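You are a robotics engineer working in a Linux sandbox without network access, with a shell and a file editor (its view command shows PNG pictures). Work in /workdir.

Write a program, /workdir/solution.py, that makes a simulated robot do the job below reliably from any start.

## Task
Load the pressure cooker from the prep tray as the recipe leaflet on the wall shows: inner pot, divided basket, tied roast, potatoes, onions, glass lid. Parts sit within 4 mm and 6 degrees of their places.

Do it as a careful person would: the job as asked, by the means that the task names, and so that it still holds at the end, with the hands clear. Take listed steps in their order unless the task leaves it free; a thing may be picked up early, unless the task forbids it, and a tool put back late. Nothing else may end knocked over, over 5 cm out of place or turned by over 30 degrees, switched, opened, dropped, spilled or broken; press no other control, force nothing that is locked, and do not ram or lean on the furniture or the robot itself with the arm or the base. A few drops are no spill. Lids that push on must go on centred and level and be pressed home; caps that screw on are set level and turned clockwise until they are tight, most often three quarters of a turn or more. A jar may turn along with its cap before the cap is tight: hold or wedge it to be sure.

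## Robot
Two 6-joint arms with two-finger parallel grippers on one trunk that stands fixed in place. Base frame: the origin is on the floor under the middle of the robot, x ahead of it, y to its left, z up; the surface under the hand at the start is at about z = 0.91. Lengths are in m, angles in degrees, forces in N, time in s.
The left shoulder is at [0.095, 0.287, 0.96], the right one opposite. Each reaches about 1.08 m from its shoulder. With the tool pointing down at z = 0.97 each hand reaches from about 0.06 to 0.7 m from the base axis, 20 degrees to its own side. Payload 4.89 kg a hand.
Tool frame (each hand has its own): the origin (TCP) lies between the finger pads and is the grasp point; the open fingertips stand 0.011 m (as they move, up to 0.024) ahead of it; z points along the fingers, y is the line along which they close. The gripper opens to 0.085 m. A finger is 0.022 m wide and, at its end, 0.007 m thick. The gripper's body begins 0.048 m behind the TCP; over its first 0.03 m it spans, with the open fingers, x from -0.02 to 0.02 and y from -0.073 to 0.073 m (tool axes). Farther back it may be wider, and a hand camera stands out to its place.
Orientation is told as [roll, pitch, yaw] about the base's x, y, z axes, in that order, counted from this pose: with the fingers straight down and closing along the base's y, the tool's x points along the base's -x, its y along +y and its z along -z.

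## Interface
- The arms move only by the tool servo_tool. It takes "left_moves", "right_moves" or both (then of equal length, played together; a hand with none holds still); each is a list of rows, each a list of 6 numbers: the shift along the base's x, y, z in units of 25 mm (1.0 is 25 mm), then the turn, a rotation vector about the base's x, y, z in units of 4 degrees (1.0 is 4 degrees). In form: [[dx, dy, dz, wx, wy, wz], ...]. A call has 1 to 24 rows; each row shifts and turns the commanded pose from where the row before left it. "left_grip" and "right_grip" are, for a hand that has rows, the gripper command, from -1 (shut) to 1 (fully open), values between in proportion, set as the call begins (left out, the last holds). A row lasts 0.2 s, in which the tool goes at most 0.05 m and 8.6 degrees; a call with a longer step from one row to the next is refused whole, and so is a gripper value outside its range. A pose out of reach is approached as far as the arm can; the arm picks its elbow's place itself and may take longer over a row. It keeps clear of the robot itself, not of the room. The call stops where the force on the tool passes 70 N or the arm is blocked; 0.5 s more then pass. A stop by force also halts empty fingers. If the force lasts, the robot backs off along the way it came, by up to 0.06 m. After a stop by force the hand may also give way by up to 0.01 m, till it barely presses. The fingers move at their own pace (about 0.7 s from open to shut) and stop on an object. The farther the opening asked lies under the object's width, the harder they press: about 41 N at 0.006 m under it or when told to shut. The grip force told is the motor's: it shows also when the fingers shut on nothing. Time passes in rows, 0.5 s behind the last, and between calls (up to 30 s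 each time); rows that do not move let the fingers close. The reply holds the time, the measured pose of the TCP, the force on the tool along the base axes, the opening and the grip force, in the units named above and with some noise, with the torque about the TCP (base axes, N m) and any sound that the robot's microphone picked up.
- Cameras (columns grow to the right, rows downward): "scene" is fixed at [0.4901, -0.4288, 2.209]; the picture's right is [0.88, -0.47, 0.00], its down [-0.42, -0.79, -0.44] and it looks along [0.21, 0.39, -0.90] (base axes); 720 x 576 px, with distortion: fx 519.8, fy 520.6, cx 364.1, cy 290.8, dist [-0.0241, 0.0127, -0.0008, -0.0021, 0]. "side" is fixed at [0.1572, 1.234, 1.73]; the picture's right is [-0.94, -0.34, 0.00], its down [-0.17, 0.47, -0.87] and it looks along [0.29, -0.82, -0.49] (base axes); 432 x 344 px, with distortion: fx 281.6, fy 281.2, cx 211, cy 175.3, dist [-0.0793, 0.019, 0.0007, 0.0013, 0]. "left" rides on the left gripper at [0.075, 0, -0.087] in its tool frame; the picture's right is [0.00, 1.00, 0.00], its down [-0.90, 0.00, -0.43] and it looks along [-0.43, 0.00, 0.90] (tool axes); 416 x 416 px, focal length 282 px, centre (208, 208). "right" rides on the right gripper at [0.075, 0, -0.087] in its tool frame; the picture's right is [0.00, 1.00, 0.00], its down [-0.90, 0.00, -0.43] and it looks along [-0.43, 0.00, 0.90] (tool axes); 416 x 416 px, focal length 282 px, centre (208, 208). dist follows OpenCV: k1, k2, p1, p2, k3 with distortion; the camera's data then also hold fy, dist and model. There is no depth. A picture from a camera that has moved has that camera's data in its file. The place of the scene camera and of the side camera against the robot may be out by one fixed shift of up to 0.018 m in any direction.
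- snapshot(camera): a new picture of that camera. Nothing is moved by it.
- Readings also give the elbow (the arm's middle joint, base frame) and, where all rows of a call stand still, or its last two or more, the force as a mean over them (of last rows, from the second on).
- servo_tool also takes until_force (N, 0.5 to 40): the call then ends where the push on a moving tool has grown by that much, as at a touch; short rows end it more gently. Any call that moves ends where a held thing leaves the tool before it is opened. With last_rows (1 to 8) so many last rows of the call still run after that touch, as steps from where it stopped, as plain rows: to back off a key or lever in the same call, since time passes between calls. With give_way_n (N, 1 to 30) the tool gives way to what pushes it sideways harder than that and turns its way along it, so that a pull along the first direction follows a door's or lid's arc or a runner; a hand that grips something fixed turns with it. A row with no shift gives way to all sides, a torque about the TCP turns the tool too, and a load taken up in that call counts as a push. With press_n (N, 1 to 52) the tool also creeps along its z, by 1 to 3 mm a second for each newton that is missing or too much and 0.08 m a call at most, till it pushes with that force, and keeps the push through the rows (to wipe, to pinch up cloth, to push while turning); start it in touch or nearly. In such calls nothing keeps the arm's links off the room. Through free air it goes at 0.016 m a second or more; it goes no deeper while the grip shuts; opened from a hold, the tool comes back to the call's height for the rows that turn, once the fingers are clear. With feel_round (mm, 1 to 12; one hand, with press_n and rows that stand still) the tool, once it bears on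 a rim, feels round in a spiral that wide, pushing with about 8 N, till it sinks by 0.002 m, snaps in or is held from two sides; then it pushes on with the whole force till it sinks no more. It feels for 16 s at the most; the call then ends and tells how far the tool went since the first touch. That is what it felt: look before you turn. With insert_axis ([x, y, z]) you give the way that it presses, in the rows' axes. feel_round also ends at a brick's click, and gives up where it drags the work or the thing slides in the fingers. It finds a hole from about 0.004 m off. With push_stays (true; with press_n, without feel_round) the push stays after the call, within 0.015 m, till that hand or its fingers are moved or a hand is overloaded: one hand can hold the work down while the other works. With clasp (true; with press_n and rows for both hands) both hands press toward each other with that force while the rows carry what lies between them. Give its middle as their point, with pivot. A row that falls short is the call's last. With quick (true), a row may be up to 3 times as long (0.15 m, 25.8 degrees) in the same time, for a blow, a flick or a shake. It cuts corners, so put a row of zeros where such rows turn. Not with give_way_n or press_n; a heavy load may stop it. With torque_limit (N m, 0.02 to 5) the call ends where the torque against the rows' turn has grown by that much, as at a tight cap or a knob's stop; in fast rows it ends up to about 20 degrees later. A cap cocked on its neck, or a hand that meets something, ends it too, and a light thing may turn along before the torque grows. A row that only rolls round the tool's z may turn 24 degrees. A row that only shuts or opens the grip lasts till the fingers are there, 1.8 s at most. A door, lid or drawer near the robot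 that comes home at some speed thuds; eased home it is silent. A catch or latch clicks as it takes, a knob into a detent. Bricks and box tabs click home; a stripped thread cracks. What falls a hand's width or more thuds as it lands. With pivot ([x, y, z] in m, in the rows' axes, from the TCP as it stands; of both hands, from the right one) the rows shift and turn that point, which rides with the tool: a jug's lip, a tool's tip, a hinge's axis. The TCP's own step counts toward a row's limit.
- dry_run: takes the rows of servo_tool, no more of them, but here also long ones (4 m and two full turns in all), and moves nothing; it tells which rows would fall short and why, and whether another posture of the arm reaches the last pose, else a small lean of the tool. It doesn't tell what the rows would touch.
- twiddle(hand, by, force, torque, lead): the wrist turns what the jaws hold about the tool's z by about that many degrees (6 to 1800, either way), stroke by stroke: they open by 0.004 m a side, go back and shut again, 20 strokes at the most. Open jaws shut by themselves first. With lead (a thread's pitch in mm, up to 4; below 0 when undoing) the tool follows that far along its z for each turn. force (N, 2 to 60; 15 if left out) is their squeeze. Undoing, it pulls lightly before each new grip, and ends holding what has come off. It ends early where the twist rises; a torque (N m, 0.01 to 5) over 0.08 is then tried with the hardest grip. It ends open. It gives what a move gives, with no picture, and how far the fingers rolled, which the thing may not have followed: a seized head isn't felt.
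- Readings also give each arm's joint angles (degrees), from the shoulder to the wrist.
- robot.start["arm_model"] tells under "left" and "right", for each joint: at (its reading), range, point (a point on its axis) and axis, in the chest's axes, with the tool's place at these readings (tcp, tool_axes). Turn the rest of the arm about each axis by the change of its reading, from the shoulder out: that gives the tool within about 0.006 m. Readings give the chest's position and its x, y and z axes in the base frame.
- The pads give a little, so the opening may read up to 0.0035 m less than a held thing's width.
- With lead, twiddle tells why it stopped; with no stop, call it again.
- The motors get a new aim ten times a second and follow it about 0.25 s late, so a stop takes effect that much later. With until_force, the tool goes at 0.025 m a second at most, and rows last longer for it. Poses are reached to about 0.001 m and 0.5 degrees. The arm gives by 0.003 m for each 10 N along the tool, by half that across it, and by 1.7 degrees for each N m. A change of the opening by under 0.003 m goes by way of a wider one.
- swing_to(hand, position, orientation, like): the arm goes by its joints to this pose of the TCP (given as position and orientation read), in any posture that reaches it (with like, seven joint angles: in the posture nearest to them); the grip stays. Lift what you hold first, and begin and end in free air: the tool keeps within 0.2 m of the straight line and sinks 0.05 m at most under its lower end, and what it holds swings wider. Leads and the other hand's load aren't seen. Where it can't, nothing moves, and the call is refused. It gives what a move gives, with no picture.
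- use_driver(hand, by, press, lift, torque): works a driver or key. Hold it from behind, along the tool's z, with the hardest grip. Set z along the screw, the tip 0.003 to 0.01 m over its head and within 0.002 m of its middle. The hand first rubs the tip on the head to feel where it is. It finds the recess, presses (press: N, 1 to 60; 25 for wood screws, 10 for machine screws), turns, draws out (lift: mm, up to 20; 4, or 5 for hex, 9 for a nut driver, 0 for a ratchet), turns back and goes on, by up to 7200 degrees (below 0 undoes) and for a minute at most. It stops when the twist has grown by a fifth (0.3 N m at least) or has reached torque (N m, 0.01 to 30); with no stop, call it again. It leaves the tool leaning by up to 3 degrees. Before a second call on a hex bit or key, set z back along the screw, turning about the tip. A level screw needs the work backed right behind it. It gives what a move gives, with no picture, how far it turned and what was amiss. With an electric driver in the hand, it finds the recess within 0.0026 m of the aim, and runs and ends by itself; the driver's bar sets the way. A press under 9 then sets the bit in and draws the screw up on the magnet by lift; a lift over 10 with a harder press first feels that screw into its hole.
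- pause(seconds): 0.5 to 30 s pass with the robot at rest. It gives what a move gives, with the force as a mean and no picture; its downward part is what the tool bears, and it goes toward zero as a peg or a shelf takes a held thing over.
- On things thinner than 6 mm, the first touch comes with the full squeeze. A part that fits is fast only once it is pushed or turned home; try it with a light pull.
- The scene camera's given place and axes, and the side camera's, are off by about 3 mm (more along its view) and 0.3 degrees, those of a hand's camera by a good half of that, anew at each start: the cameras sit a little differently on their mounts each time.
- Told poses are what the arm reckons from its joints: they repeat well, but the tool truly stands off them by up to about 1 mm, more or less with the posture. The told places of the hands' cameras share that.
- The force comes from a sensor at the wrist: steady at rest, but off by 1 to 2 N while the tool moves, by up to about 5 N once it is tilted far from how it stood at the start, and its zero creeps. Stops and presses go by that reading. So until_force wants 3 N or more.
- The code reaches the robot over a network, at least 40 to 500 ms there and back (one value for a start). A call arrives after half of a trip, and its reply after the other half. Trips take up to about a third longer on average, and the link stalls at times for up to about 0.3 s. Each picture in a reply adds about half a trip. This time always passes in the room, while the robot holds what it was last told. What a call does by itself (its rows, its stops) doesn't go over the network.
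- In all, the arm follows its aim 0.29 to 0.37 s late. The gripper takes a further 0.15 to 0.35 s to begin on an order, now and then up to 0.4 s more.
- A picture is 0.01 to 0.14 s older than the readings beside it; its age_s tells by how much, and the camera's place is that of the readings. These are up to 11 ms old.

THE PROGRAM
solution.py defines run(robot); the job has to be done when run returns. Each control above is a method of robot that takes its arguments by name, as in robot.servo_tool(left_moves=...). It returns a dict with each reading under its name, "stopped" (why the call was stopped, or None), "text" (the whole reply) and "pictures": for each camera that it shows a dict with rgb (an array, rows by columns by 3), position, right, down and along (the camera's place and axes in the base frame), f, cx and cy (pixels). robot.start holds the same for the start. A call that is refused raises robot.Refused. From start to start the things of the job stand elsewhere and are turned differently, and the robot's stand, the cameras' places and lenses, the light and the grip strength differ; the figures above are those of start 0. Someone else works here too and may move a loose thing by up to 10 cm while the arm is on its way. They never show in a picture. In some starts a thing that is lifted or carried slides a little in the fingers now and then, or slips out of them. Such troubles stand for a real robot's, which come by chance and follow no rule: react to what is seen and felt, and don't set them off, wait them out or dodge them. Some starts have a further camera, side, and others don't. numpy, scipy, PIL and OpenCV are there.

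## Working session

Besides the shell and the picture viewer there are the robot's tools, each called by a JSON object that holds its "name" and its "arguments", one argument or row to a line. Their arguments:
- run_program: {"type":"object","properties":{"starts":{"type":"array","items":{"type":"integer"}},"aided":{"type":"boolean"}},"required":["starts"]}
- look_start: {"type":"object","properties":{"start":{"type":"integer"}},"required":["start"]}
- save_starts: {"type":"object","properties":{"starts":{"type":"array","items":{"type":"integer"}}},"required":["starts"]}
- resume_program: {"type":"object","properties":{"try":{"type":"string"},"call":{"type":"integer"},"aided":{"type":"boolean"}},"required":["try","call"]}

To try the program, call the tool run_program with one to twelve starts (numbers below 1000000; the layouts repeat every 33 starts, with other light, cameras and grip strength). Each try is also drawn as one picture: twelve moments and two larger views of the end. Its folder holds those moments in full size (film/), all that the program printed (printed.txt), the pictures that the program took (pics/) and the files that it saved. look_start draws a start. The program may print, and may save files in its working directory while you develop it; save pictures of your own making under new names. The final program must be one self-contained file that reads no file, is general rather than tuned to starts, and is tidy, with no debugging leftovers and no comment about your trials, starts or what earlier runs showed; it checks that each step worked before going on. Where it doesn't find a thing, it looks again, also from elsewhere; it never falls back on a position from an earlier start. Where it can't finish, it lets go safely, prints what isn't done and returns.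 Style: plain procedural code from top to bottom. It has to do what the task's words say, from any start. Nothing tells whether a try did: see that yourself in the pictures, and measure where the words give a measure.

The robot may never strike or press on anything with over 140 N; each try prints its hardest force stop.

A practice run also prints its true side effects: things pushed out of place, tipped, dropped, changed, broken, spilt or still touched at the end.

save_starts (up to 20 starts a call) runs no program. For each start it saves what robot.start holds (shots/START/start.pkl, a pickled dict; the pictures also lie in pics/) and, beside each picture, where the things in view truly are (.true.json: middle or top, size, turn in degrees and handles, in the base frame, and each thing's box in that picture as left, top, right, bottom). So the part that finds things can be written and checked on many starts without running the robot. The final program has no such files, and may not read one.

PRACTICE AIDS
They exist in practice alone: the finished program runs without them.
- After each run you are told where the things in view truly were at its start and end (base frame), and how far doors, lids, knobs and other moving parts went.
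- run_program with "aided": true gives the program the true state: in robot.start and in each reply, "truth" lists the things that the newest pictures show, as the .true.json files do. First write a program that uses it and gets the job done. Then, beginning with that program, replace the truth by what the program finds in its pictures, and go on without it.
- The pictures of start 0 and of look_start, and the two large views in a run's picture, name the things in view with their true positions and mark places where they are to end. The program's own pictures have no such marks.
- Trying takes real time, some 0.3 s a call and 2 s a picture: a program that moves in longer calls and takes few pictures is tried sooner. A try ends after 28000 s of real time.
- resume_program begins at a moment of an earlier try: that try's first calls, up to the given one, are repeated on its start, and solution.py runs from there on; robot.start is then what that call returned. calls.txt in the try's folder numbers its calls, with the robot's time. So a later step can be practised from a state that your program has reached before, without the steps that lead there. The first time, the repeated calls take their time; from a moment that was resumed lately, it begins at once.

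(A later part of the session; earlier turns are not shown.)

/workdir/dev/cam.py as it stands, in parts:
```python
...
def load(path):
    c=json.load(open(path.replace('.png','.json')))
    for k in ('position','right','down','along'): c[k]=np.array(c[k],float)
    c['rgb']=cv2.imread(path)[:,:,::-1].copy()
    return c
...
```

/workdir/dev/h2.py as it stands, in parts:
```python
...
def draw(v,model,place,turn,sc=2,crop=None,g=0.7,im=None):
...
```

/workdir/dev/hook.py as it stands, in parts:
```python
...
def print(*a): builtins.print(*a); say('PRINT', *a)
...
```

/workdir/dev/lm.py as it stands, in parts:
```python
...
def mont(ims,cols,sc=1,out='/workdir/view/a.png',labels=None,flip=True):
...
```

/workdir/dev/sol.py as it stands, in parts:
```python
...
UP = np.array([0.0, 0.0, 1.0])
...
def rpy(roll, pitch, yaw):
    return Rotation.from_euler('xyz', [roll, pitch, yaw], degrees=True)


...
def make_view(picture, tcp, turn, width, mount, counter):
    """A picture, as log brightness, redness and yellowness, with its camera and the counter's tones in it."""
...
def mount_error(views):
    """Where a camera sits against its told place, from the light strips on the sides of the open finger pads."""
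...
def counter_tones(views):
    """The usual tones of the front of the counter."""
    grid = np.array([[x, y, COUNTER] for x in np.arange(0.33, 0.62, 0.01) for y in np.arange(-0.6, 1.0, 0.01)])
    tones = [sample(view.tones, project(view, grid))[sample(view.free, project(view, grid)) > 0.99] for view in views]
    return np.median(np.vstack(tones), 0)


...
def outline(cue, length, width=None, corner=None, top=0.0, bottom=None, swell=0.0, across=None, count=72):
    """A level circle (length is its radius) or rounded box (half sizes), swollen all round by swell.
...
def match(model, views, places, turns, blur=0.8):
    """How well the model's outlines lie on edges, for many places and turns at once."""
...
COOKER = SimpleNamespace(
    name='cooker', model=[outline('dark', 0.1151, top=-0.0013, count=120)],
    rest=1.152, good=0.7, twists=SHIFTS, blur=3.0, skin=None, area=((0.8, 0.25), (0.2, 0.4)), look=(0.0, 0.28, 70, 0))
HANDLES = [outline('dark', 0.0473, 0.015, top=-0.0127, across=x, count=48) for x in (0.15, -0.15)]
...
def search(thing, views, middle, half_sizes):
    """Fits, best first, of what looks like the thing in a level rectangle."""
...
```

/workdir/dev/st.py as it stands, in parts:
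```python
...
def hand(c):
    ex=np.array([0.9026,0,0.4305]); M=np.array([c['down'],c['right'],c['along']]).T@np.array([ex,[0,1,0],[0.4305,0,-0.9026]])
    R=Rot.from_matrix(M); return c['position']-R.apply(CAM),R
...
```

{"name": "resume_program", "arguments": {
  "try": "049_start675",
  "call": 142,
  "aided": true
}}

```text
start 675: the program ran to its end; ended at 336 s after 9 calls; force stops 0; side effects: roast divider1 is still touched; picture: runs/050_start675/film.png
truly, at the start (base frame, m): inner pot middle [0.477, 0.756, 0.992], turned -83.0 degrees; roasting basket middle [0.465, 0.395, 0.979], turned -90.0 degrees; basket divider middle [0.465, 0.255, 0.955], turned -90.0 degrees; basket divider middle [0.465, 0.21, 0.955], turned -90.0 degrees; tied roast middle [0.465, 0.137, 0.942], turned 2.0 degrees; red potato middle [0.42, 0.053, 0.935], turned -90.0 degrees; white onion middle [0.389, -0.118, 0.932], turned 34.0 degrees; red potato middle [0.49, -0.169, 0.931], turned -37.0 degrees; white onion middle [0.524, -0.022, 0.936], turned 43.0 degrees; glass lid middle [0.755, 0.706, 0.935], turned -90.0 degrees; plus key middle [0.607, 0.371, 1.068], slid to -0.0 (shut 0.0, open 0.002); minus key middle [0.61, 0.459, 1.068], slid to -0.0 (shut 0.0, open 0.002); steam key middle [0.607, 0.379, 1.022], slid to -0.0 (shut 0.0, open 0.002); meat key middle [0.608, 0.415, 1.022], slid to -0.0 (shut 0.0, open 0.002); rice key middle [0.61, 0.451, 1.022], slid to -0.0 (shut 0.0, open 0.002); warm key middle [0.607, 0.379, 0.993], slid to -0.0 (shut 0.0, open 0.002)
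truly, at the end (base frame, m): inner pot middle [0.765, 0.409, 1.078], turned -92.0 degrees; roasting basket middle [0.769, 0.411, 1.065], turned -91.0 degrees; basket divider middle [0.771, 0.447, 1.08], turned -90.0 degrees; basket divider middle [0.769, 0.375, 1.062], turned -92.0 degrees; tied roast middle [0.465, 0.137, 0.942], turned 2.0 degrees; red potato middle [0.42, 0.053, 0.935], turned -90.0 degrees; white onion middle [0.389, -0.118, 0.932], turned 34.0 degrees; red potato middle [0.49, -0.169, 0.931], turned -37.0 degrees; white onion middle [0.524, -0.022, 0.936], turned 43.0 degrees; glass lid middle [0.755, 0.706, 0.935], turned -90.0 degrees; pressure cooker middle [0.765, 0.41, 1.031], turned -92.0 degrees; steam key middle [0.607, 0.379, 1.022], slid to -0.0 (shut 0.0, open 0.002); meat key middle [0.608, 0.415, 1.022], slid to -0.0 (shut 0.0, open 0.002); rice key middle [0.61, 0.451, 1.022], slid to -0.0 (shut 0.0, open 0.002); warm key middle [0.607, 0.379, 0.993], slid to -0.0 (shut 0.0, open 0.002); slow key middle [0.608, 0.415, 0.993], slid to -0.0 (shut 0.0, open 0.002)
truly, parts that move: plus key slides from 0 (shut) to 2 (open) mm: -0 at the start, -0 to -0 on the way, -0 at the end; minus key slides from 0 (shut) to 2 (open) mm: -0 at the start, -0 to -0 on the way, -0 at the end; steam key slides from 0 (shut) to 2 (open) mm: -0 at the start, -0 to -0 on the way, -0 at the end; meat key slides from 0 (shut) to 2 (open) mm: -0 at the start, -0 to -0 on the way, -0 at the end; rice key slides from 0 (shut) to 2 (open) mm: -0 at the start, -0 to -0 on the way, -0 at the end; warm key slides from 0 (shut) to 2 (open) mm: -0 at the start, -0 to -0 on the way, -0 at the end; sear key slides from 0 (shut) to 2 (open) mm: -0 at the start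, -0 to -0 on the way, -0 at the end; box near outer flap turns from 0 (shut) to 150 (open) degrees: 6.4 at the start, 6.4 to 6.4 on the way, 6.4 at the end
start [0.7677, 0.3755, 1.1823] [0.1, 0.0, -1.7] [-0.5, 0.4, 0.8] 0.0079 24.2 [([0.77, 0.409, 1.065], -92.0, 0), ([0.772, 0.446, 1.08], -91.0, 20), ([0.768, 0.376, 1.141], -92.0, 1)]
down 0.000 [0.7677, 0.3757, 1.1626] [0.1, 0.0, -1.7] [-0.3, 0.8, 0.7] 0.0079 23.7 [([0.77, 0.409, 1.065], -92.0, 0), ([0.772, 0.446, 1.08], -91.0, 20), ([0.769, 0.376, 1.121], -92.0, 0)]
down 0.000 [0.7678, 0.3754, 1.1437] [0.0, -0.1, -1.9] [-0.8, -0.2, 1.7] 0.0079 23.8 [([0.77, 0.41, 1.065], -92.0, 0), ([0.772, 0.446, 1.08], -91.0, 20), ([0.769, 0.375, 1.102], -92.0, 0)]
down 0.000 [0.7679, 0.3754, 1.1231] [0.5, -0.1, -1.3] [0.2, 0.5, 1.3] 0.0079 23.9 [([0.769, 0.411, 1.065], -91.0, 0), ([0.771, 0.447, 1.08], -90.0, 20), ([0.769, 0.376, 1.082], -91.0, 1)]
down 0.000 [0.7679, 0.3754, 1.1036] [-0.1, 0.1, -1.8] [-1.2, 0.5, 0.6] 0.0079 23.9 [([0.769, 0.411, 1.065], -91.0, 0), ([0.771, 0.447, 1.08], -90.0, 20), ([0.769, 0.375, 1.062], -92.0, 1)]
```

{"name": "resume_program", "arguments": {
  "try": "049_start675",
  "call": 117,
  "aided": true
}}

```text
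start 675: the program ran to its end; ended at 287 s after 11 calls; force stops 0; side effects: roast divider0 is still touched; picture: runs/051_start675/film.png
truly, at the start (base frame, m): inner pot middle [0.477, 0.756, 0.992], turned -83.0 degrees; roasting basket middle [0.465, 0.395, 0.979], turned -90.0 degrees; basket divider middle [0.465, 0.255, 0.955], turned -90.0 degrees; basket divider middle [0.465, 0.21, 0.955], turned -90.0 degrees; tied roast middle [0.465, 0.137, 0.942], turned 2.0 degrees; red potato middle [0.42, 0.053, 0.935], turned -90.0 degrees; white onion middle [0.389, -0.118, 0.932], turned 34.0 degrees; red potato middle [0.49, -0.169, 0.931], turned -37.0 degrees; white onion middle [0.524, -0.022, 0.936], turned 43.0 degrees; glass lid middle [0.755, 0.706, 0.935], turned -90.0 degrees; plus key middle [0.607, 0.371, 1.068], slid to -0.0 (shut 0.0, open 0.002); minus key middle [0.61, 0.459, 1.068], slid to -0.0 (shut 0.0, open 0.002); steam key middle [0.607, 0.379, 1.022], slid to -0.0 (shut 0.0, open 0.002); meat key middle [0.608, 0.415, 1.022], slid to -0.0 (shut 0.0, open 0.002); rice key middle [0.61, 0.451, 1.022], slid to -0.0 (shut 0.0, open 0.002); warm key middle [0.607, 0.379, 0.993], slid to -0.0 (shut 0.0, open 0.002)
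truly, at the end (base frame, m): inner pot middle [0.765, 0.409, 1.078], turned -92.0 degrees; roasting basket middle [0.77, 0.409, 1.065], turned -92.0 degrees; basket divider middle [0.771, 0.445, 1.08], turned -91.0 degrees; basket divider middle [0.465, 0.21, 0.955], turned -90.0 degrees; tied roast middle [0.465, 0.137, 0.942], turned 2.0 degrees; red potato middle [0.42, 0.053, 0.935], turned -90.0 degrees; white onion middle [0.389, -0.118, 0.932], turned 34.0 degrees; red potato middle [0.49, -0.169, 0.931], turned -37.0 degrees; white onion middle [0.524, -0.022, 0.936], turned 43.0 degrees; glass lid middle [0.755, 0.706, 0.935], turned -90.0 degrees; pressure cooker middle [0.765, 0.41, 1.031], turned -92.0 degrees; rice key middle [0.61, 0.451, 1.022], slid to -0.0 (shut 0.0, open 0.002); meat key middle [0.608, 0.415, 1.022], slid to -0.0 (shut 0.0, open 0.002); steam key middle [0.607, 0.379, 1.022], slid to -0.0 (shut 0.0, open 0.002); sear key middle [0.61, 0.451, 0.993], slid to -0.0 (shut 0.0, open 0.002); slow key middle [0.608, 0.415, 0.993], slid to -0.0 (shut 0.0, open 0.002)
truly, parts that move: plus key slides from 0 (shut) to 2 (open) mm: -0 at the start, -0 to -0 on the way, -0 at the end; minus key slides from 0 (shut) to 2 (open) mm: -0 at the start, -0 to -0 on the way, -0 at the end; steam key slides from 0 (shut) to 2 (open) mm: -0 at the start, -0 to -0 on the way, -0 at the end; meat key slides from 0 (shut) to 2 (open) mm: -0 at the start, -0 to -0 on the way, -0 at the end; rice key slides from 0 (shut) to 2 (open) mm: -0 at the start, -0 to -0 on the way, -0 at the end; warm key slides from 0 (shut) to 2 (open) mm: -0 at the start, -0 to -0 on the way, -0 at the end; sear key slides from 0 (shut) to 2 (open) mm: -0 at the start, -0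 to -0 on the way, -0 at the end; box near outer flap turns from 0 (shut) to 150 (open) degrees: 6.4 at the start, 6.4 to 6.4 on the way, 6.4 at the end
start [0.7633, 0.4458, 1.1829] [-0.1, -0.1, -0.7] [0.0, 0.2, -0.1] 0.0079 24.2 [([0.764, 0.409, 1.065], -92.0, 0), ([0.764, 0.446, 1.141], -91.0, 0), ([0.465, 0.21, 0.955], -90.0, 0)]
down 0.000 [0.7638, 0.4459, 1.1627] [-0.1, -0.1, -0.7] [-0.4, 0.1, 0.1] 0.0079 23.7 [([0.764, 0.409, 1.065], -92.0, 0), ([0.765, 0.446, 1.121], -91.0, 0), ([0.465, 0.21, 0.955], -90.0, 0)]
down 0.000 [0.7637, 0.4461, 1.1452] [-0.4, -0.2, -0.7] [-1.3, 0.7, 3.8] 0.0079 23.8 [([0.765, 0.409, 1.065], -92.0, 0), ([0.765, 0.446, 1.104], -91.0, 1), ([0.465, 0.21, 0.955], -90.0, 0)]
down 0.000 [0.7634, 0.4457, 1.1256] [-0.2, -0.1, -0.7] [-2.2, 0.8, 4.4] 0.0079 23.9 [([0.77, 0.409, 1.069], -92.0, 5), ([0.769, 0.446, 1.086], -91.0, 13), ([0.465, 0.21, 0.955], -90.0, 0)]
down 0.012 [0.7631, 0.4455, 1.1173] [0.0, 0.1, -0.8] [-2.7, 1.1, 3.3] 0.0079 23.8 [([0.77, 0.409, 1.065], -92.0, 0), ([0.771, 0.445, 1.08], -91.0, 20), ([0.465, 0.21, 0.955], -90.0, 0)]
```

```bash
cd /workdir && cp dev/sol.py solution.py && python3 - <<'EOF'
import glob,pickle,cv2,numpy as np
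L=pickle.load(open('/workdir/runs/046_start336/log.pkl','rb'))
for n in ('basket divider','roasting basket'):
    print([ {k:v for k,v in x.items() if k!='box'} for x in L[-5]['truth'] if x['name']==n][:1])
a=cv2.imread('runs/049_start675/pics/130_left.png'); b=cv2.imread('runs/049_start675/pics/158_left.png'); c=cv2.imread('runs/049_start687/pics/152_left.png'); d=cv2.imread('runs/049_start687/pics/126_left.png')
z=lambda im,y0,y1:cv2.resize((255*(im[y0:y1,120:300]/255.)**0.6).astype(np.uint8),None,fx=4,fy=4,interpolation=cv2.INTER_CUBIC)
cv2.imwrite('view/a.png',np.vstack([np.hstack([z(a,40,120),z(b,40,120)]),np.hstack([z(a,235,345),z(b,235,345)]),np.hstack([z(d,40,120),z(c,40,120)]),np.hstack([z(d,235,315),z(c,235,315)])]))
EOF
grep -h "put_divider" runs/042_*/notes.txt runs/046_*/notes.txt | cut -c1-170 | head -50
```

```text
[{'name': 'basket divider', 'centre': [0.866, 0.345, 1.055], 'size': [0.008, 0.169, 0.082], 'yaw': -93.0, 'tilt': 0, 'foot_top_z': [1.014, 1.096]}]
[{'name': 'roasting basket', 'centre': [0.866, 0.309, 1.065], 'size': [0.196, 0.196, 0.13], 'yaw': -92.0, 'tilt': 0, 'foot_top_z': [1.0, 1.13]}]
   #163 grasp<put_divider divider score 1.30 last 1.29 err [-1.0,-0.7,0.0] yaw -0.5 TRUE [-307.0,-136.0,955.0] y-89 t0
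   #172 release release<put_divider t404 p[0.4,33.3,1103.0] o[0.0, 0.2, -1.0] F[0.3, -0.3, 0.7] w0.0081 g21 
   #186 grasp<put_divider divider score 1.30 last 1.33 err [-1.8,-0.9,0.0] yaw -0.8 TRUE [-306.0,-181.0,955.0] y-89 t0
   #195 release release<put_divider t454 p[-0.1,-37.0,1103.3] o[0.2, -0.1, -0.7] F[0.3, -0.4, 0.4] w0.0081 g21 
   #124 grasp<put_divider divider score 1.36 last 1.35 err [-0.7,-0.4,0.0] yaw -0.7 TRUE [-300.0,-155.0,955.0] y-90 t0
   #133 release release<put_divider t324 p[-0.7,35.5,1102.5] o[-0.4, 0.1, -2.0] F[0.0, 0.2, 0.4] w0.0080 g24 
   #147 grasp<put_divider divider score 1.39 last 1.39 err [-0.7,-0.4,0.0] yaw 0.3 TRUE [-300.0,-200.0,955.0] y-90 t0
   #156 release release<put_divider t375 p[-2.0,-35.4,1103.1] o[0.1, 0.1, -2.4] F[0.0, -0.7, 2.6] w0.0080 g25 
   #123 grasp<put_divider divider score 1.44 last 1.42 err [-1.4,-0.5,0.0] yaw 0.7 TRUE [-306.0,-153.0,955.0] y-90 t0
   #132 release release<put_divider t349 p[-0.9,33.9,1102.9] o[0.2, -4.1, -2.2] F[-1.3, -0.5, 2.9] w0.0081 g25 
   #146 grasp<put_divider divider score 1.44 last 1.43 err [-1.5,-0.3,0.0] yaw 0.1 TRUE [-306.0,-198.0,955.0] y-90 t0
   #154 touch move<lower<put_divider t404 p[-4.6,-35.8,1103.2] o[-0.1, -9.1, -2.2] F[0.4, -0.6, 0.4] w0.0081 g25 
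   #156 release release<put_divider t407 p[-3.1,-35.6,1103.0] o[-0.2, -9.1, -2.2] F[-0.6, -0.8, 2.2] w0.0081 g24 
   #203 grasp<put_divider divider score 1.30 last 1.28 err [-2.8,-0.6,0.0] yaw 0.0 TRUE [-300.0,-200.0,955.0] y-90 t0
   #212 release release<put_divider t468 p[-0.3,32.3,1102.5] o[-0.2, 0.1, -2.6] F[0.3, -0.2, -0.2] w0.0080 g34 
   #226 grasp<put_divider divider score 1.26 last 1.23 err [-2.7,-0.8,0.0] yaw 0.1 TRUE [-300.0,-155.0,955.0] y-90 t0
   #244 grasp<put_divider divider score 1.25 last 1.22 err [-2.7,-0.5,0.0] yaw -0.2 TRUE [-301.0,-155.0,955.0] y-90 t0
   #252 touch move<lower<put_divider t553 p[-3.5,-37.1,1107.7] o[0.0, -0.5, -2.2] F[0.1, -0.1, 0.8] w0.0080 g35 
   #253 touch move<lower<put_divider t555 p[-3.5,-37.3,1107.7] o[0.1, -0.5, -2.2] F[0.5, 0.0, 1.0] w0.0080 g35 
   #254 release release<put_divider t556 p[-3.5,-37.4,1108.5] o[-0.2, 0.1, -2.2] F[0.1, 0.0, -0.1] w0.0080 g35 
   #98 grasp<put_divider divider score 1.43 last 1.44 err [-1.2,0.3,0.0] yaw -0.2 TRUE [-300.0,-200.0,955.0] y-90 t0
   #106 touch move<lower<put_divider t285 p[0.7,34.2,1103.6] o[-0.3, -4.3, -4.5] F[0.5, 0.5, 1.8] w0.0079 g36 
   #108 release release<put_divider t288 p[1.6,34.1,1103.5] o[0.1, -4.2, -4.6] F[-1.0, 0.5, 3.2] w0.0079 g36 
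   #122 grasp<put_divider divider score 1.40 last 1.38 err [-1.5,0.4,0.0] yaw 0.0 TRUE [-300.0,-155.0,955.0] y-90 t0
   #131 release release<put_divider t342 p[-4.1,-36.1,1102.3] o[-0.1, -8.2, -4.6] F[-0.7, -0.2, 1.9] w0.0079 g35 
   #124 grasp<put_divider divider score 1.30 last 1.29 err [-1.6,-0.6,0.0] yaw 0.4 TRUE [-300.0,-200.0,955.0] y-90 t0
   #133 release release<put_divider t314 p[-1.0,33.3,1103.4] o[-0.1, -4.0, -2.8] F[-0.8, 0.2, 2.7] w0.0079 g42 
   #147 grasp<put_divider divider score 1.27 last 1.24 err [-1.4,-0.6,0.0] yaw -0.2 TRUE [-300.0,-155.0,955.0] y-90 t0
   #155 touch move<lower<put_divider t362 p[-4.0,-37.1,1103.2] o[-0.5, -7.9, -3.2] F[0.0, -0.6, 0.5] w0.0079 g42 
   #157 release release<put_divider t364 p[-4.1,-36.7,1103.2] o[0.1, -7.9, -3.2] F[-0.1, -1.4, 2.8] w0.0079 g42 
   #104 grasp<put_divider divider score 1.36 last 1.35 err [-1.4,-0.2,0.0] yaw 0.5 TRUE [-300.0,-155.0,955.0] y-90 t0
   #112 touch move<lower<put_divider t277 p[0.8,36.2,1102.7] o[0.1, 0.2, -1.8] F[-0.6, 0.6, 1.6] w0.0079 g41 
   #113 release release<put_divider t278 p[0.7,36.2,1103.7] o[0.0, 0.2, -1.8] F[0.0, 0.4, 0.0] w0.0079 g42 
   #127 grasp<put_divider divider score 1.37 last 1.35 err [-1.5,-0.4,0.0] yaw 0.1 TRUE [-300.0,-200.0,955.0] y-90 t0
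   #135 touch move<lower<put_divider t327 p[-2.3,-34.1,1112.1] o[0.1, -0.4, -2.3] F[0.0, 0.4, 0.7] w0.0079 g41 
   #136 touch move<lower<put_divider t328 p[-1.6,-34.4,1112.3] o[-0.1, -0.2, -2.2] F[0.1, 0.6, 1.2] w0.0079 g41 
   #137 release release<put_divider t329 p[-2.4,-34.2,1112.5] o[0.0, 0.1, -2.3] F[-0.6, 0.2, 0.8] w0.0079 g41 
   #96 grasp<put_divider divider score 1.33 last 1.32 err [-1.4,0.1,0.0] yaw -0.7 TRUE [-316.0,-190.0,955.0] y-91 t0
   #105 release release<put_divider t298 p[3.1,34.4,1103.8] o[-0.3, 0.0, -2.3] F[0.5, 1.0, 2.9] w0.0081 g21 
   #119 grasp<put_divider divider score 1.33 last 1.31 err [-1.3,0.0,0.0] yaw -0.5 TRUE [-315.0,-145.0,955.0] y-91 t0
   #127 touch move<lower<put_divider t352 p[-0.4,-35.9,1109.7] o[-0.1, -0.2, -2.5] F[0.8, -0.3, 0.7] w0.0081 g21 
   #128 touch move<lower<put_divider t353 p[-0.4,-35.9,1109.7] o[-0.1, -0.2, -2.5] F[0.3, -0.3, 1.5] w0.0081 g21 
   #129 release release<put_divider t354 p[-0.4,-35.9,1110.3] o[-0.2, 0.3, -2.5] F[0.6, -0.1, -0.5] w0.0081 g21 
   #123 grasp<put_divider divider score 1.42 last 1.43 err [-1.9,-1.2,0.0] yaw 0.0 TRUE [-300.0,-155.0,955.0] y-90 t0
   #132 release release<put_divider t308 p[1.3,33.1,1102.8] o[-0.2, 0.0, -2.3] F[0.0, -0.4, -0.4] w0.0080 g23 
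   #146 grasp<put_divider divider score 1.45 last 1.45 err [-2.1,-1.0,0.0] yaw -0.3 TRUE [-300.0,-200.0,955.0] y-90 t0
   #155 release release<put_divider t356 p[-1.2,-36.9,1102.5] o[0.1, -0.1, -2.3] F[-0.3, -0.8, 0.6] w0.0080 g24 
   #149 grasp<put_divider divider score 1.31 last 1.29 err [-1.5,0.0,0.0] yaw 0.5 TRUE [-300.0,-200.0,955.0] y-90 t0
   #157 touch move<lower<put_divider t378 p[-0.6,33.6,1102.3] o[0.3, -4.0, -2.6] F[0.7, 0.8, 1.1] w0.0080 g39 
   #158 release release<put_divider t379 p[-0.8,33.6,1103.3] o[0.3, -4.0, -2.6] F[1.1, 0.9, -0.3] w0.0080 g40 
```

View /workdir/view/a.png

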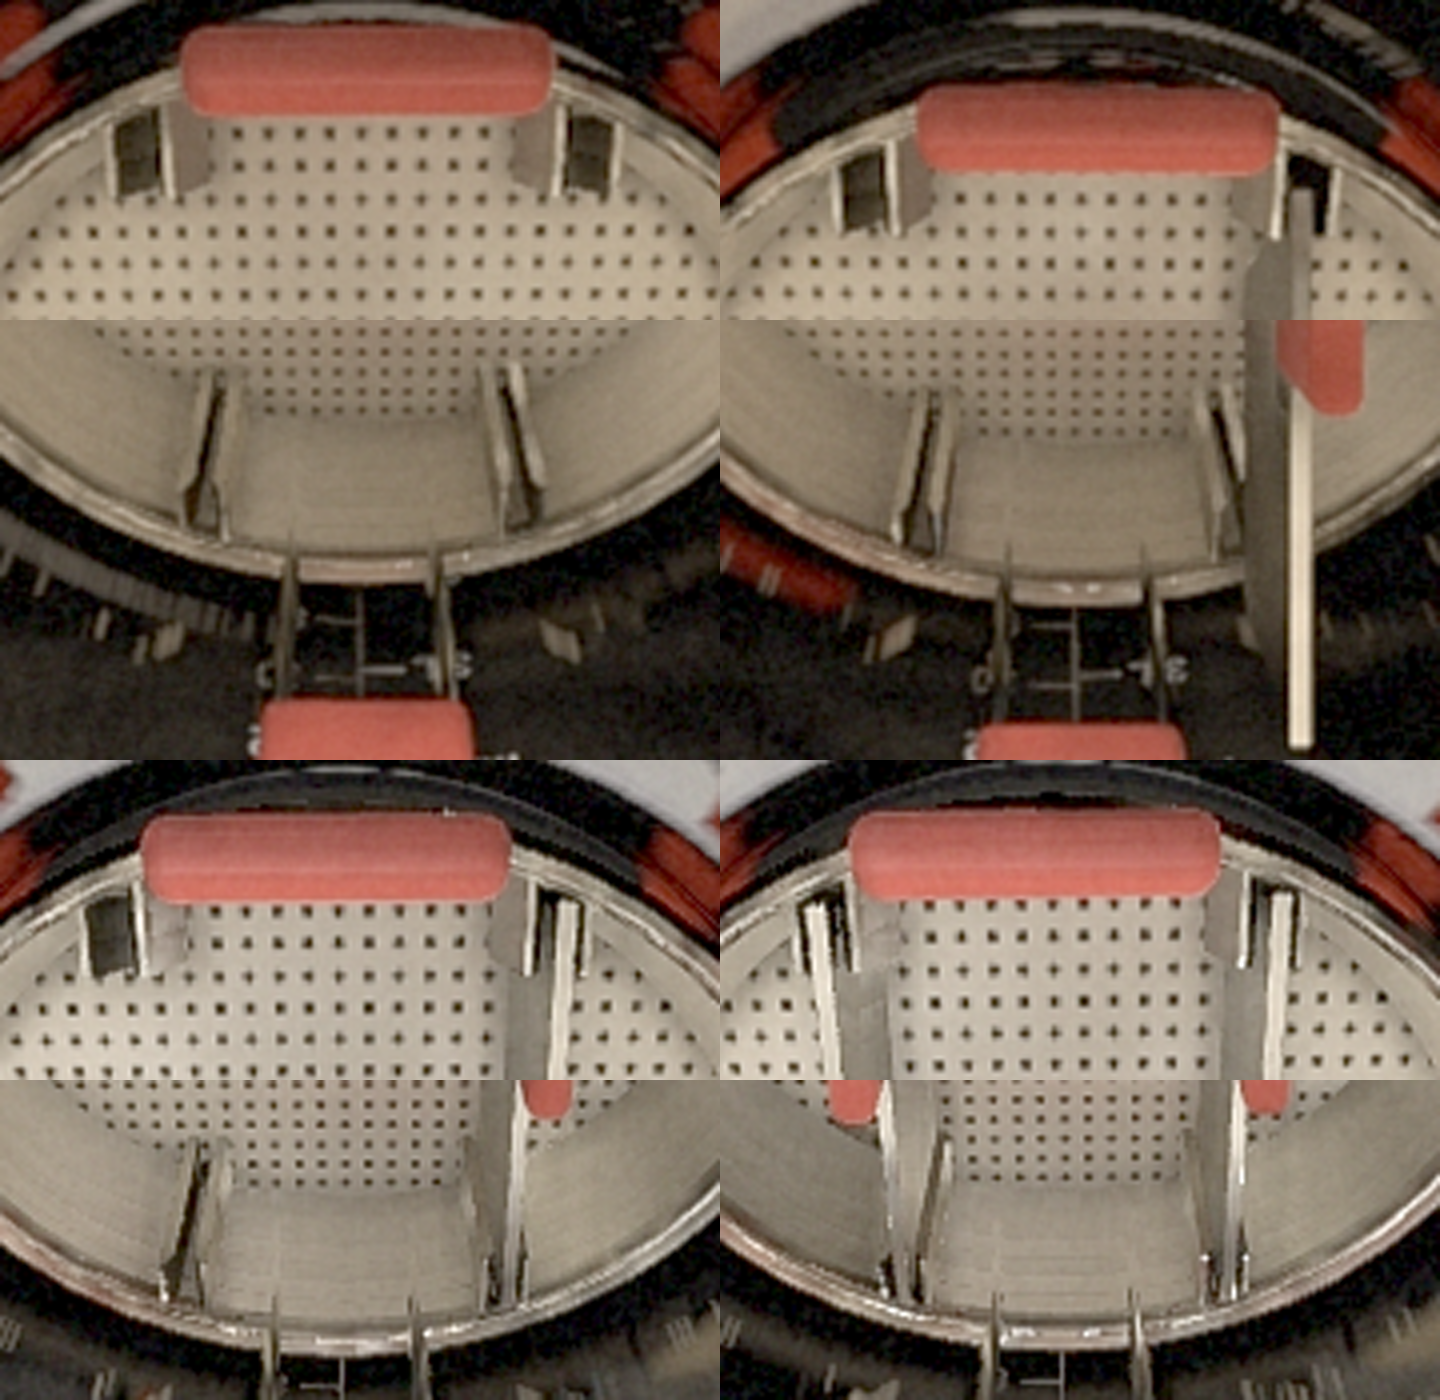

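```bash
cd /workdir && cat > dev/u.py <<'EOF'
# offline views of unaided runs
import sys; sys.path.insert(0,'/workdir/dev')
from h2 import *
import json
def pic(f):
    j=json.load(open(f[:-4]+'.json')); p={k:np.array(j[k],float) for k in ('position','right','down','along')}
    p.update(f=j['f'],cx=j['cx'],cy=j['cy'],rgb=cv2.imread(f)[:,:,::-1].copy(),n=int(os.path.basename(f)[:3])); return p
def load(run):
    P=[pic(f) for f in sorted(glob.glob('/workdir/runs/%s/pics/*_left.png'%run))][1:]
    c='/tmp/mount_%s.pkl'%run
    if os.path.exists(c): m,ct=pickle.load(open(c,'rb'))
    else:
        vs=[make_view(p,*hand(p),.085,np.zeros(3),np.zeros(3)) for p in P[:3]]; m,ct=mount_error(vs),counter_tones(vs); pickle.dump((m,ct),open(c,'wb'))
    def view(p,w=.085):
        if isinstance(p,int): p=[q for q in P if q['n']==p][0]
        v=make_view(p,*hand(p),w,m,ct); v.rgb=p['rgb']; v.n=p['n']; return v
    return P,view
def cooker(P,view):
    v=view(P[3]); guess=v.eye+v.axes[2]*(v.eye[2]-1.152)/-v.axes[2][2]
    f=search(COOKER,[v],guess,(.05,.05))[0]; f.view=v; return f
EOF
cat > /tmp/t.py <<'EOF'
import sys; sys.path.insert(0,'/workdir/dev')
from u import *
from multiprocessing import Pool
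def one(run):
    P,view=load(run); f=cooker(P,view); yaws=np.arange(-8,8,0.1); turns=Rotation.from_rotvec(np.outer(yaws+90,UP),degrees=True)
    ys=[]
    for p in P[3:]:
        if np.linalg.norm(p['position']-P[3]['position'])<0.03:
            ys.append(yaws[match(HANDLES,[view(p)],np.tile(f.place,(len(yaws),1)),turns,1.3).argmax()])
    return '%s %s %s'%(run,(f.place[:2]*1000).round(1),np.array(ys))
R=[os.path.basename(d) for d in sorted(glob.glob('/workdir/runs/04[49]_*'))]
with Pool(4) as p: print('\n'.join(p.map(one,R)))
EOF
time python3 /tmp/t.py; nproc
python3 - <<'EOF'
import glob,re,numpy as np
for key in ('see_basket<basket_placed','see_basket<divider_placed','see_basket<see_veg'):
    v=[list(map(float,m.groups())) for f in glob.glob('/workdir/runs/04[26]_*/notes.txt') for l in open(f) if key in l and (m:=re.search(r'err \[(.*?),(.*?),.*?\] yaw (\S+)',l))]
    print(key,len(v),np.mean(v,0).round(2),np.std(v,0).round(2),np.abs(v).max(0))
EOF
python3 dev/res.py 042
```

```text
044_start330 [715.3 308.7] [-1.9 -1.9 -2.  -1.9 -1.8]
044_start332 [765.5 159.7] [-2.1 -1.8 -1.9 -2.  -2.  -1.7 -2.1]
044_start333 [764.   59.3] [-2.1 -2.2 -2.3 -2.2 -2.2 -2.8 -2.2 -2.4]
044_start335 [766.  359.7] [-1.6 -1.7 -1.7 -1.8 -1.7 -1.5 -1.8]
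044_start336 [864.4 307.6] [-1.7 -1.7 -2.1 -1.9 -1.9 -1.8 -1.9 -2.2 -1.6]
044_start337 [764.6 159.5] [-1.6 -1.7 -1.8 -1.6 -2.  -2.1]
044_start339 [765.9 460.4] [-2.  -1.9 -2.  -1.9 -2.  -2.1 -1.9]
044_start341 [714.4 409.5] [-2.1 -2.1 -2.1 -2.1 -2.1 -2.1 -2.  -1.9]
044_start343 [763.6 409.6] [-2.  -2.  -1.9 -1.9 -2.1 -2.1 -1.9 -2. ]
044_start353 [865.7 359.9] [-1.5 -0.3 -1.7 -0.3 -0.3 -0.4 -3.5 -2.2]
044_start354 [764.9  60.3] [-2.  -1.9 -2.1 -2.  -2.  -2.1 -2.  -2.  -2.1 -2.5]
044_start360 [865.3 260.7] [-2.  -2.3 -1.8 -2.  -2.  -4.1]
049_start670 [714.8 258.8] [-1.9 -2.  -2.1 -1.9 -1.9 -1.9 -2. ]
049_start675 [765.8 410.2] [-2.  -2.1 -2.  -2.1 -2.1 -2.1 -1.9]
049_start676 [765.2  60.3] [-2.  -2.  -2.4 -2.  -2.  -1.9 -2.1 -2.1 -3.2]
049_start677 [765.1 359.5] [-1.9 -1.8 -1.9 -2.  -1.9 -2.  -1.9]
049_start678 [814.8 209.5] [-2.3 -2.2 -2.  -2.3 -2.1 -2.3]
049_start680 [764.3 158.9] [-2.  -2.1 -2.1 -2.1 -1.9 -2.1 -2.2 -2.2]
049_start685 [813.5 110.4] [-3.3 -3.5 -2.1 -3.  -2.1 -2.3 -2.3 -2.4 -7.6]
049_start686 [764.5 358.8] [-1.9 -1.7 -1.9 -1.8 -1.9 -1.7 -1.8]
049_start687 [764.5 459.5] [-1.8 -1.9 -1.9 -1.9 -1.8 -1.8]
049_start688 [715.4 409.4] [-2.  -2.2 -2.1 -2.1 -2.1 -2.  -2.1]
049_start689 [714.4 359.2] [-2.1 -2.1 -2.1 -2.1 -2.1 -2.  -2.2 -2.1]
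049_start691 [764.5 309.3] [-1.8 -1.9 -1.8 -1.9 -1.8 -1.8 -1.8]
2
see_basket<basket_placed 42 [-0.39 -0.43 -0.07] [0.49 0.88 0.41] [1.5 2.6 1.1]
see_basket<divider_placed 27 [-0.26 -0.35 -0.1 ] [0.43 0.93 0.35] [1.1 2.3 0.8]
see_basket<see_veg 104 [-0.39 -0.51 -0.01] [0.34 0.79 0.46] [1.3 2.4 1.5]
19 pot(1,-1)f-1 bask(0,0) div(1,0) div(-1,0) roast(3,0) p(-1,0) p(-2,-1) o(2,-1) o(0,1) lid(1,-1) | slides 8 stirs 1 
22 pot(0,0)f0 bask(1,0) div(1,-1) div(1,-1) roast(2,0)y-2 p(1,0) p(0,0) o(1,-1) o(1,0) lid(0,0) | slides 3 stirs 0 
32 pot(0,1)f-1 bask(0,-1) div(1,-1) div(1,-1) roast(2,-2)y-3 p(0,-1) p(-2,0) o(1,0) o(1,0) lid(0,1) | slides 8 stirs 1 
80 pot(0,-1)f0 bask(0,1) div(-2,1) div(1,1) roast(1,0) p(1,0) p(-2,1) o(-1,0) o(-1,2) lid(0,-1) | slides 11 stirs 1 
100 pot(0,0)f-1 bask(0,0) div(0,0) div(1,0) roast(0,0) p(0,0) p(-2,-1) o(-1,-1) o(-1,0) lid(0,0)y-2 | slides 4 stirs 1 
103 pot(0,0)f0 bask(0,-1) div(-1,-1) div(0,-2) roast(0,-1) p(0,-1) p(-2,-2) o(0,0) o(0,-2) lid(0,0) | slides 8 stirs 1 
107 pot(0,1)f0 bask(-1,0) div(-1,0) div(0,0) roast(-1,1) p(0,0) p(-3,1) o(-1,1) o(-1,0) lid(-1,1) | slides 5 stirs 1 
111 pot(0,0)f1 bask(0,0) div(0,-1) div(1,0) roast(-1,0) p(1,-1) p(-1,-1) o(-2,-1) o(-1,-1) lid(0,0) | slides 12 stirs 2 
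113 pot(0,0)f-2 bask(1,0)y-2 div(2,0)y-2 div(3,0)y-2 roast(0,1)y-5 p(0,0) p(-2,1) o(1,-1) o(2,1) lid(0,0)y-2 | slides 7 stirs 0 
120 pot(-1,0)f0 bask(0,0) div(0,0) div(-1,-1) roast(1,0)y-3 p(0,0) p(-3,-1) o(-1,-2) o(0,-1) lid(-1,0) | slides 14 stirs 1 
real	0m12.285s
user	0m21.136s
sys	0m1.416s
```

```bash
cd /workdir && cat > /tmp/t.py <<'EOF'
import sys; sys.path.insert(0,'/workdir/dev')
from u import *
ims=[]
for run in ('049_start685','044_start353','049_start675','044_start360'):
    P,view=load(run); f=cooker(P,view)
    ims.append(draw(f.view,HANDLES,f.place,rpy(0,0,88),g=0.6))
    yaws=np.arange(-6,2.1,0.5); turns=Rotation.from_rotvec(np.outer(yaws+90,UP),degrees=True)
    for h in HANDLES: print(run,(match([h],[f.view],np.tile(f.place,(len(yaws),1)),turns,1.3)*100).round().astype(int))
mont(ims,2,flip=False)
EOF
python3 /tmp/t.py
```

```text
049_start685 [80 80 80 78 78 78 77 77 74 71 69 70 71 68 61 54 49]
049_start685 [76 79 83 87 91 93 93 93 92 91 89 87 86 86 85 83 81]
044_start353 [ 74  78  82  89  95 102 107 110 110 108 106 106 106 100  93  89  87]
044_start353 [ 73  75  80  85  89  90  91  93  97 100 101  99  94  88  84  82  81]
049_start675 [ 88  89  93  94  95  96 100 103 104 102  97  90  81  75  70  64  60]
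049_start675 [68 72 74 75 75 77 82 89 92 89 83 78 75 73 72 72 72]
044_start360 [ 90  90  93  95  96  99 101 100  99  93  87  84  86  85  78  69  63]
044_start360 [ 77  81  88  94  96  94  93  97 101 103 103 101  99  98  97  96  95]
```

View /workdir/view/a.png

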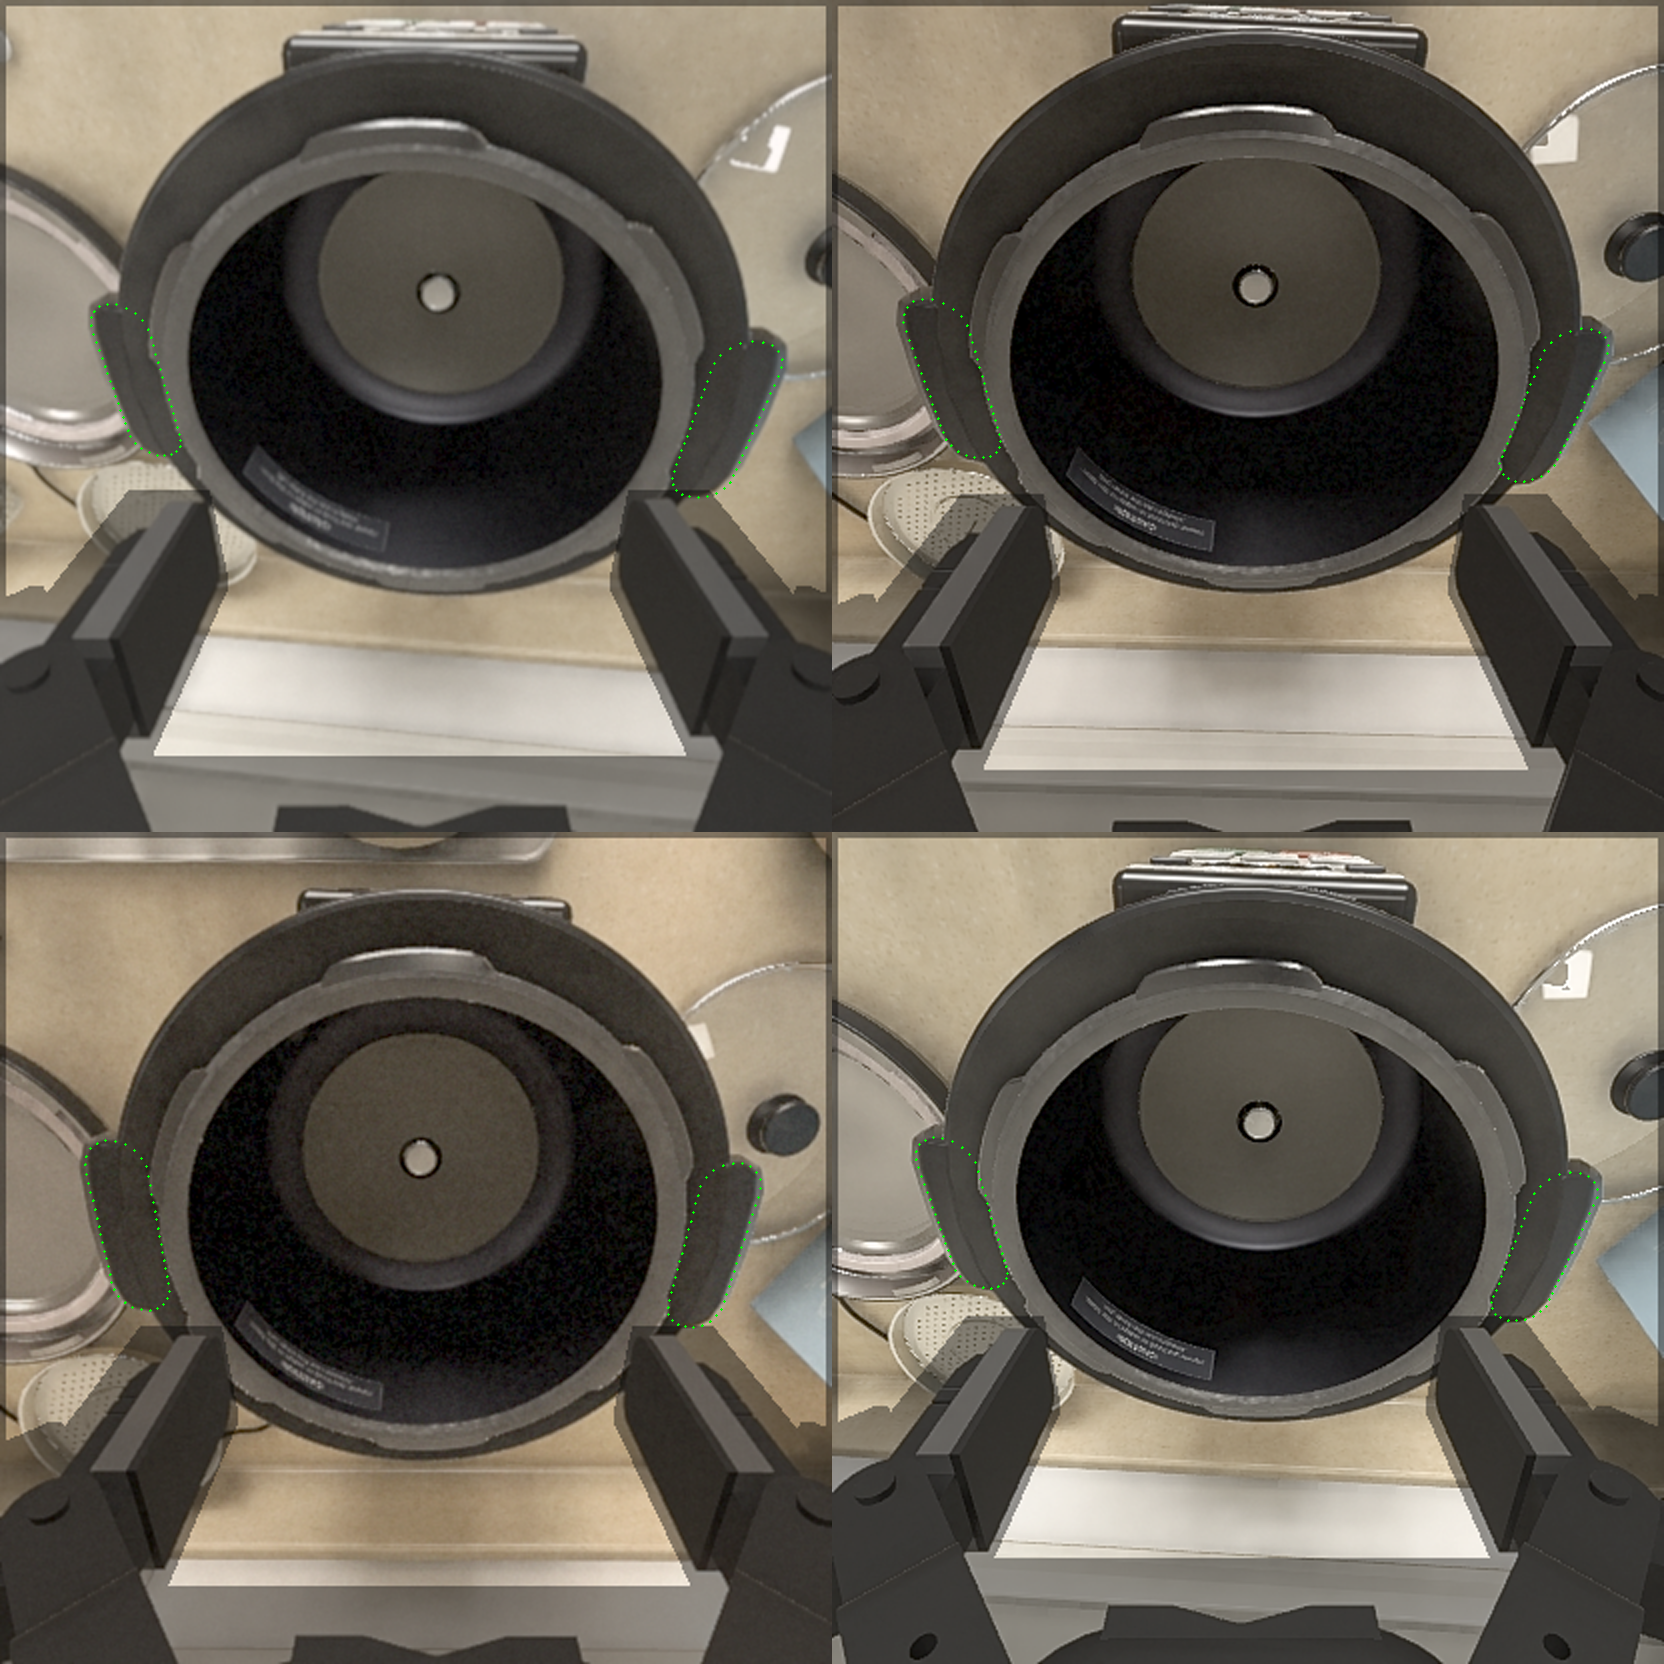

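```bash
cd /workdir && cat > /tmp/t.py <<'EOF'
import sys; sys.path.insert(0,'/workdir/dev')
from u import *
from scipy.optimize import minimize
R=[os.path.basename(d) for d in sorted(glob.glob('/workdir/runs/04[49]_*'))]
F=[cooker(*load(r)) for r in R]
def model(p,cut=0.1535):
    L,W,C,top,bot,X=np.array(p)/1000
    M=[outline('dark',L,W,min(C,W),top,bot,across=x,count=96) for x in (X,-X)]
    for m in M:
        k=np.hypot(*m.points[:,:2].T)>cut; m.points,m.normals=m.points[k],m.normals[k]
    return M
def cost(p): 
    M=model(p); return -np.mean([match(M,[f.view],f.place,rpy(0,0,88),1.0)[0] for f in F])
best=None
for p0 in ([46,15,10,-12,-26,150],[47,15,14,-13,-22,150]):
    r=minimize(cost,p0,method='Nelder-Mead',options=dict(maxfev=350,initial_simplex=np.vstack([p0,np.array(p0)+np.eye(6)*2.5]))); print(r.x,r.fun)
    if best is None or r.fun<best.fun: best=r
yaws=np.arange(-45,45,0.25); turns=Rotation.from_rotvec(np.outer(yaws+90,UP),degrees=True)
M=model(best.x)
for b in (0.8,1.3): print(b,np.array([yaws[match(M,[f.view],np.tile(f.place,(len(yaws),1)),turns,b).argmax()] for f in F]).tolist())
mont([draw(F[i].view,M,F[i].place,rpy(0,0,88),g=0.6)[200:560] for i in (18,9,13,11)],2,flip=False)
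EOF
time python3 /tmp/t.py
```

```text
[ 49.5  20.8  20.6 -12.8  -6.  144.2] -1.2648223557540696
[ 48.2  17.   17.1 -12.6  -8.9 147.8] -1.250974400366317
0.8 [-1.75, -2.0, -2.25, -1.75, -2.0, -2.0, -2.0, -2.0, -2.0, -2.0, -2.0, -2.0, -2.0, -2.25, -1.75, -2.0, -2.25, -2.25, -2.25, -2.0, -2.0, -2.0, -2.25, -2.0]
1.3 [-1.75, -2.25, -2.25, -1.75, -1.75, -2.0, -2.0, -2.25, -2.0, -2.0, -2.0, -2.0, -2.0, -2.0, -1.75, -2.0, -2.25, -2.25, -2.25, -2.0, -2.0, -2.0, -2.25, -1.75]
real	0m16.560s
user	0m16.376s
sys	0m0.346s
```

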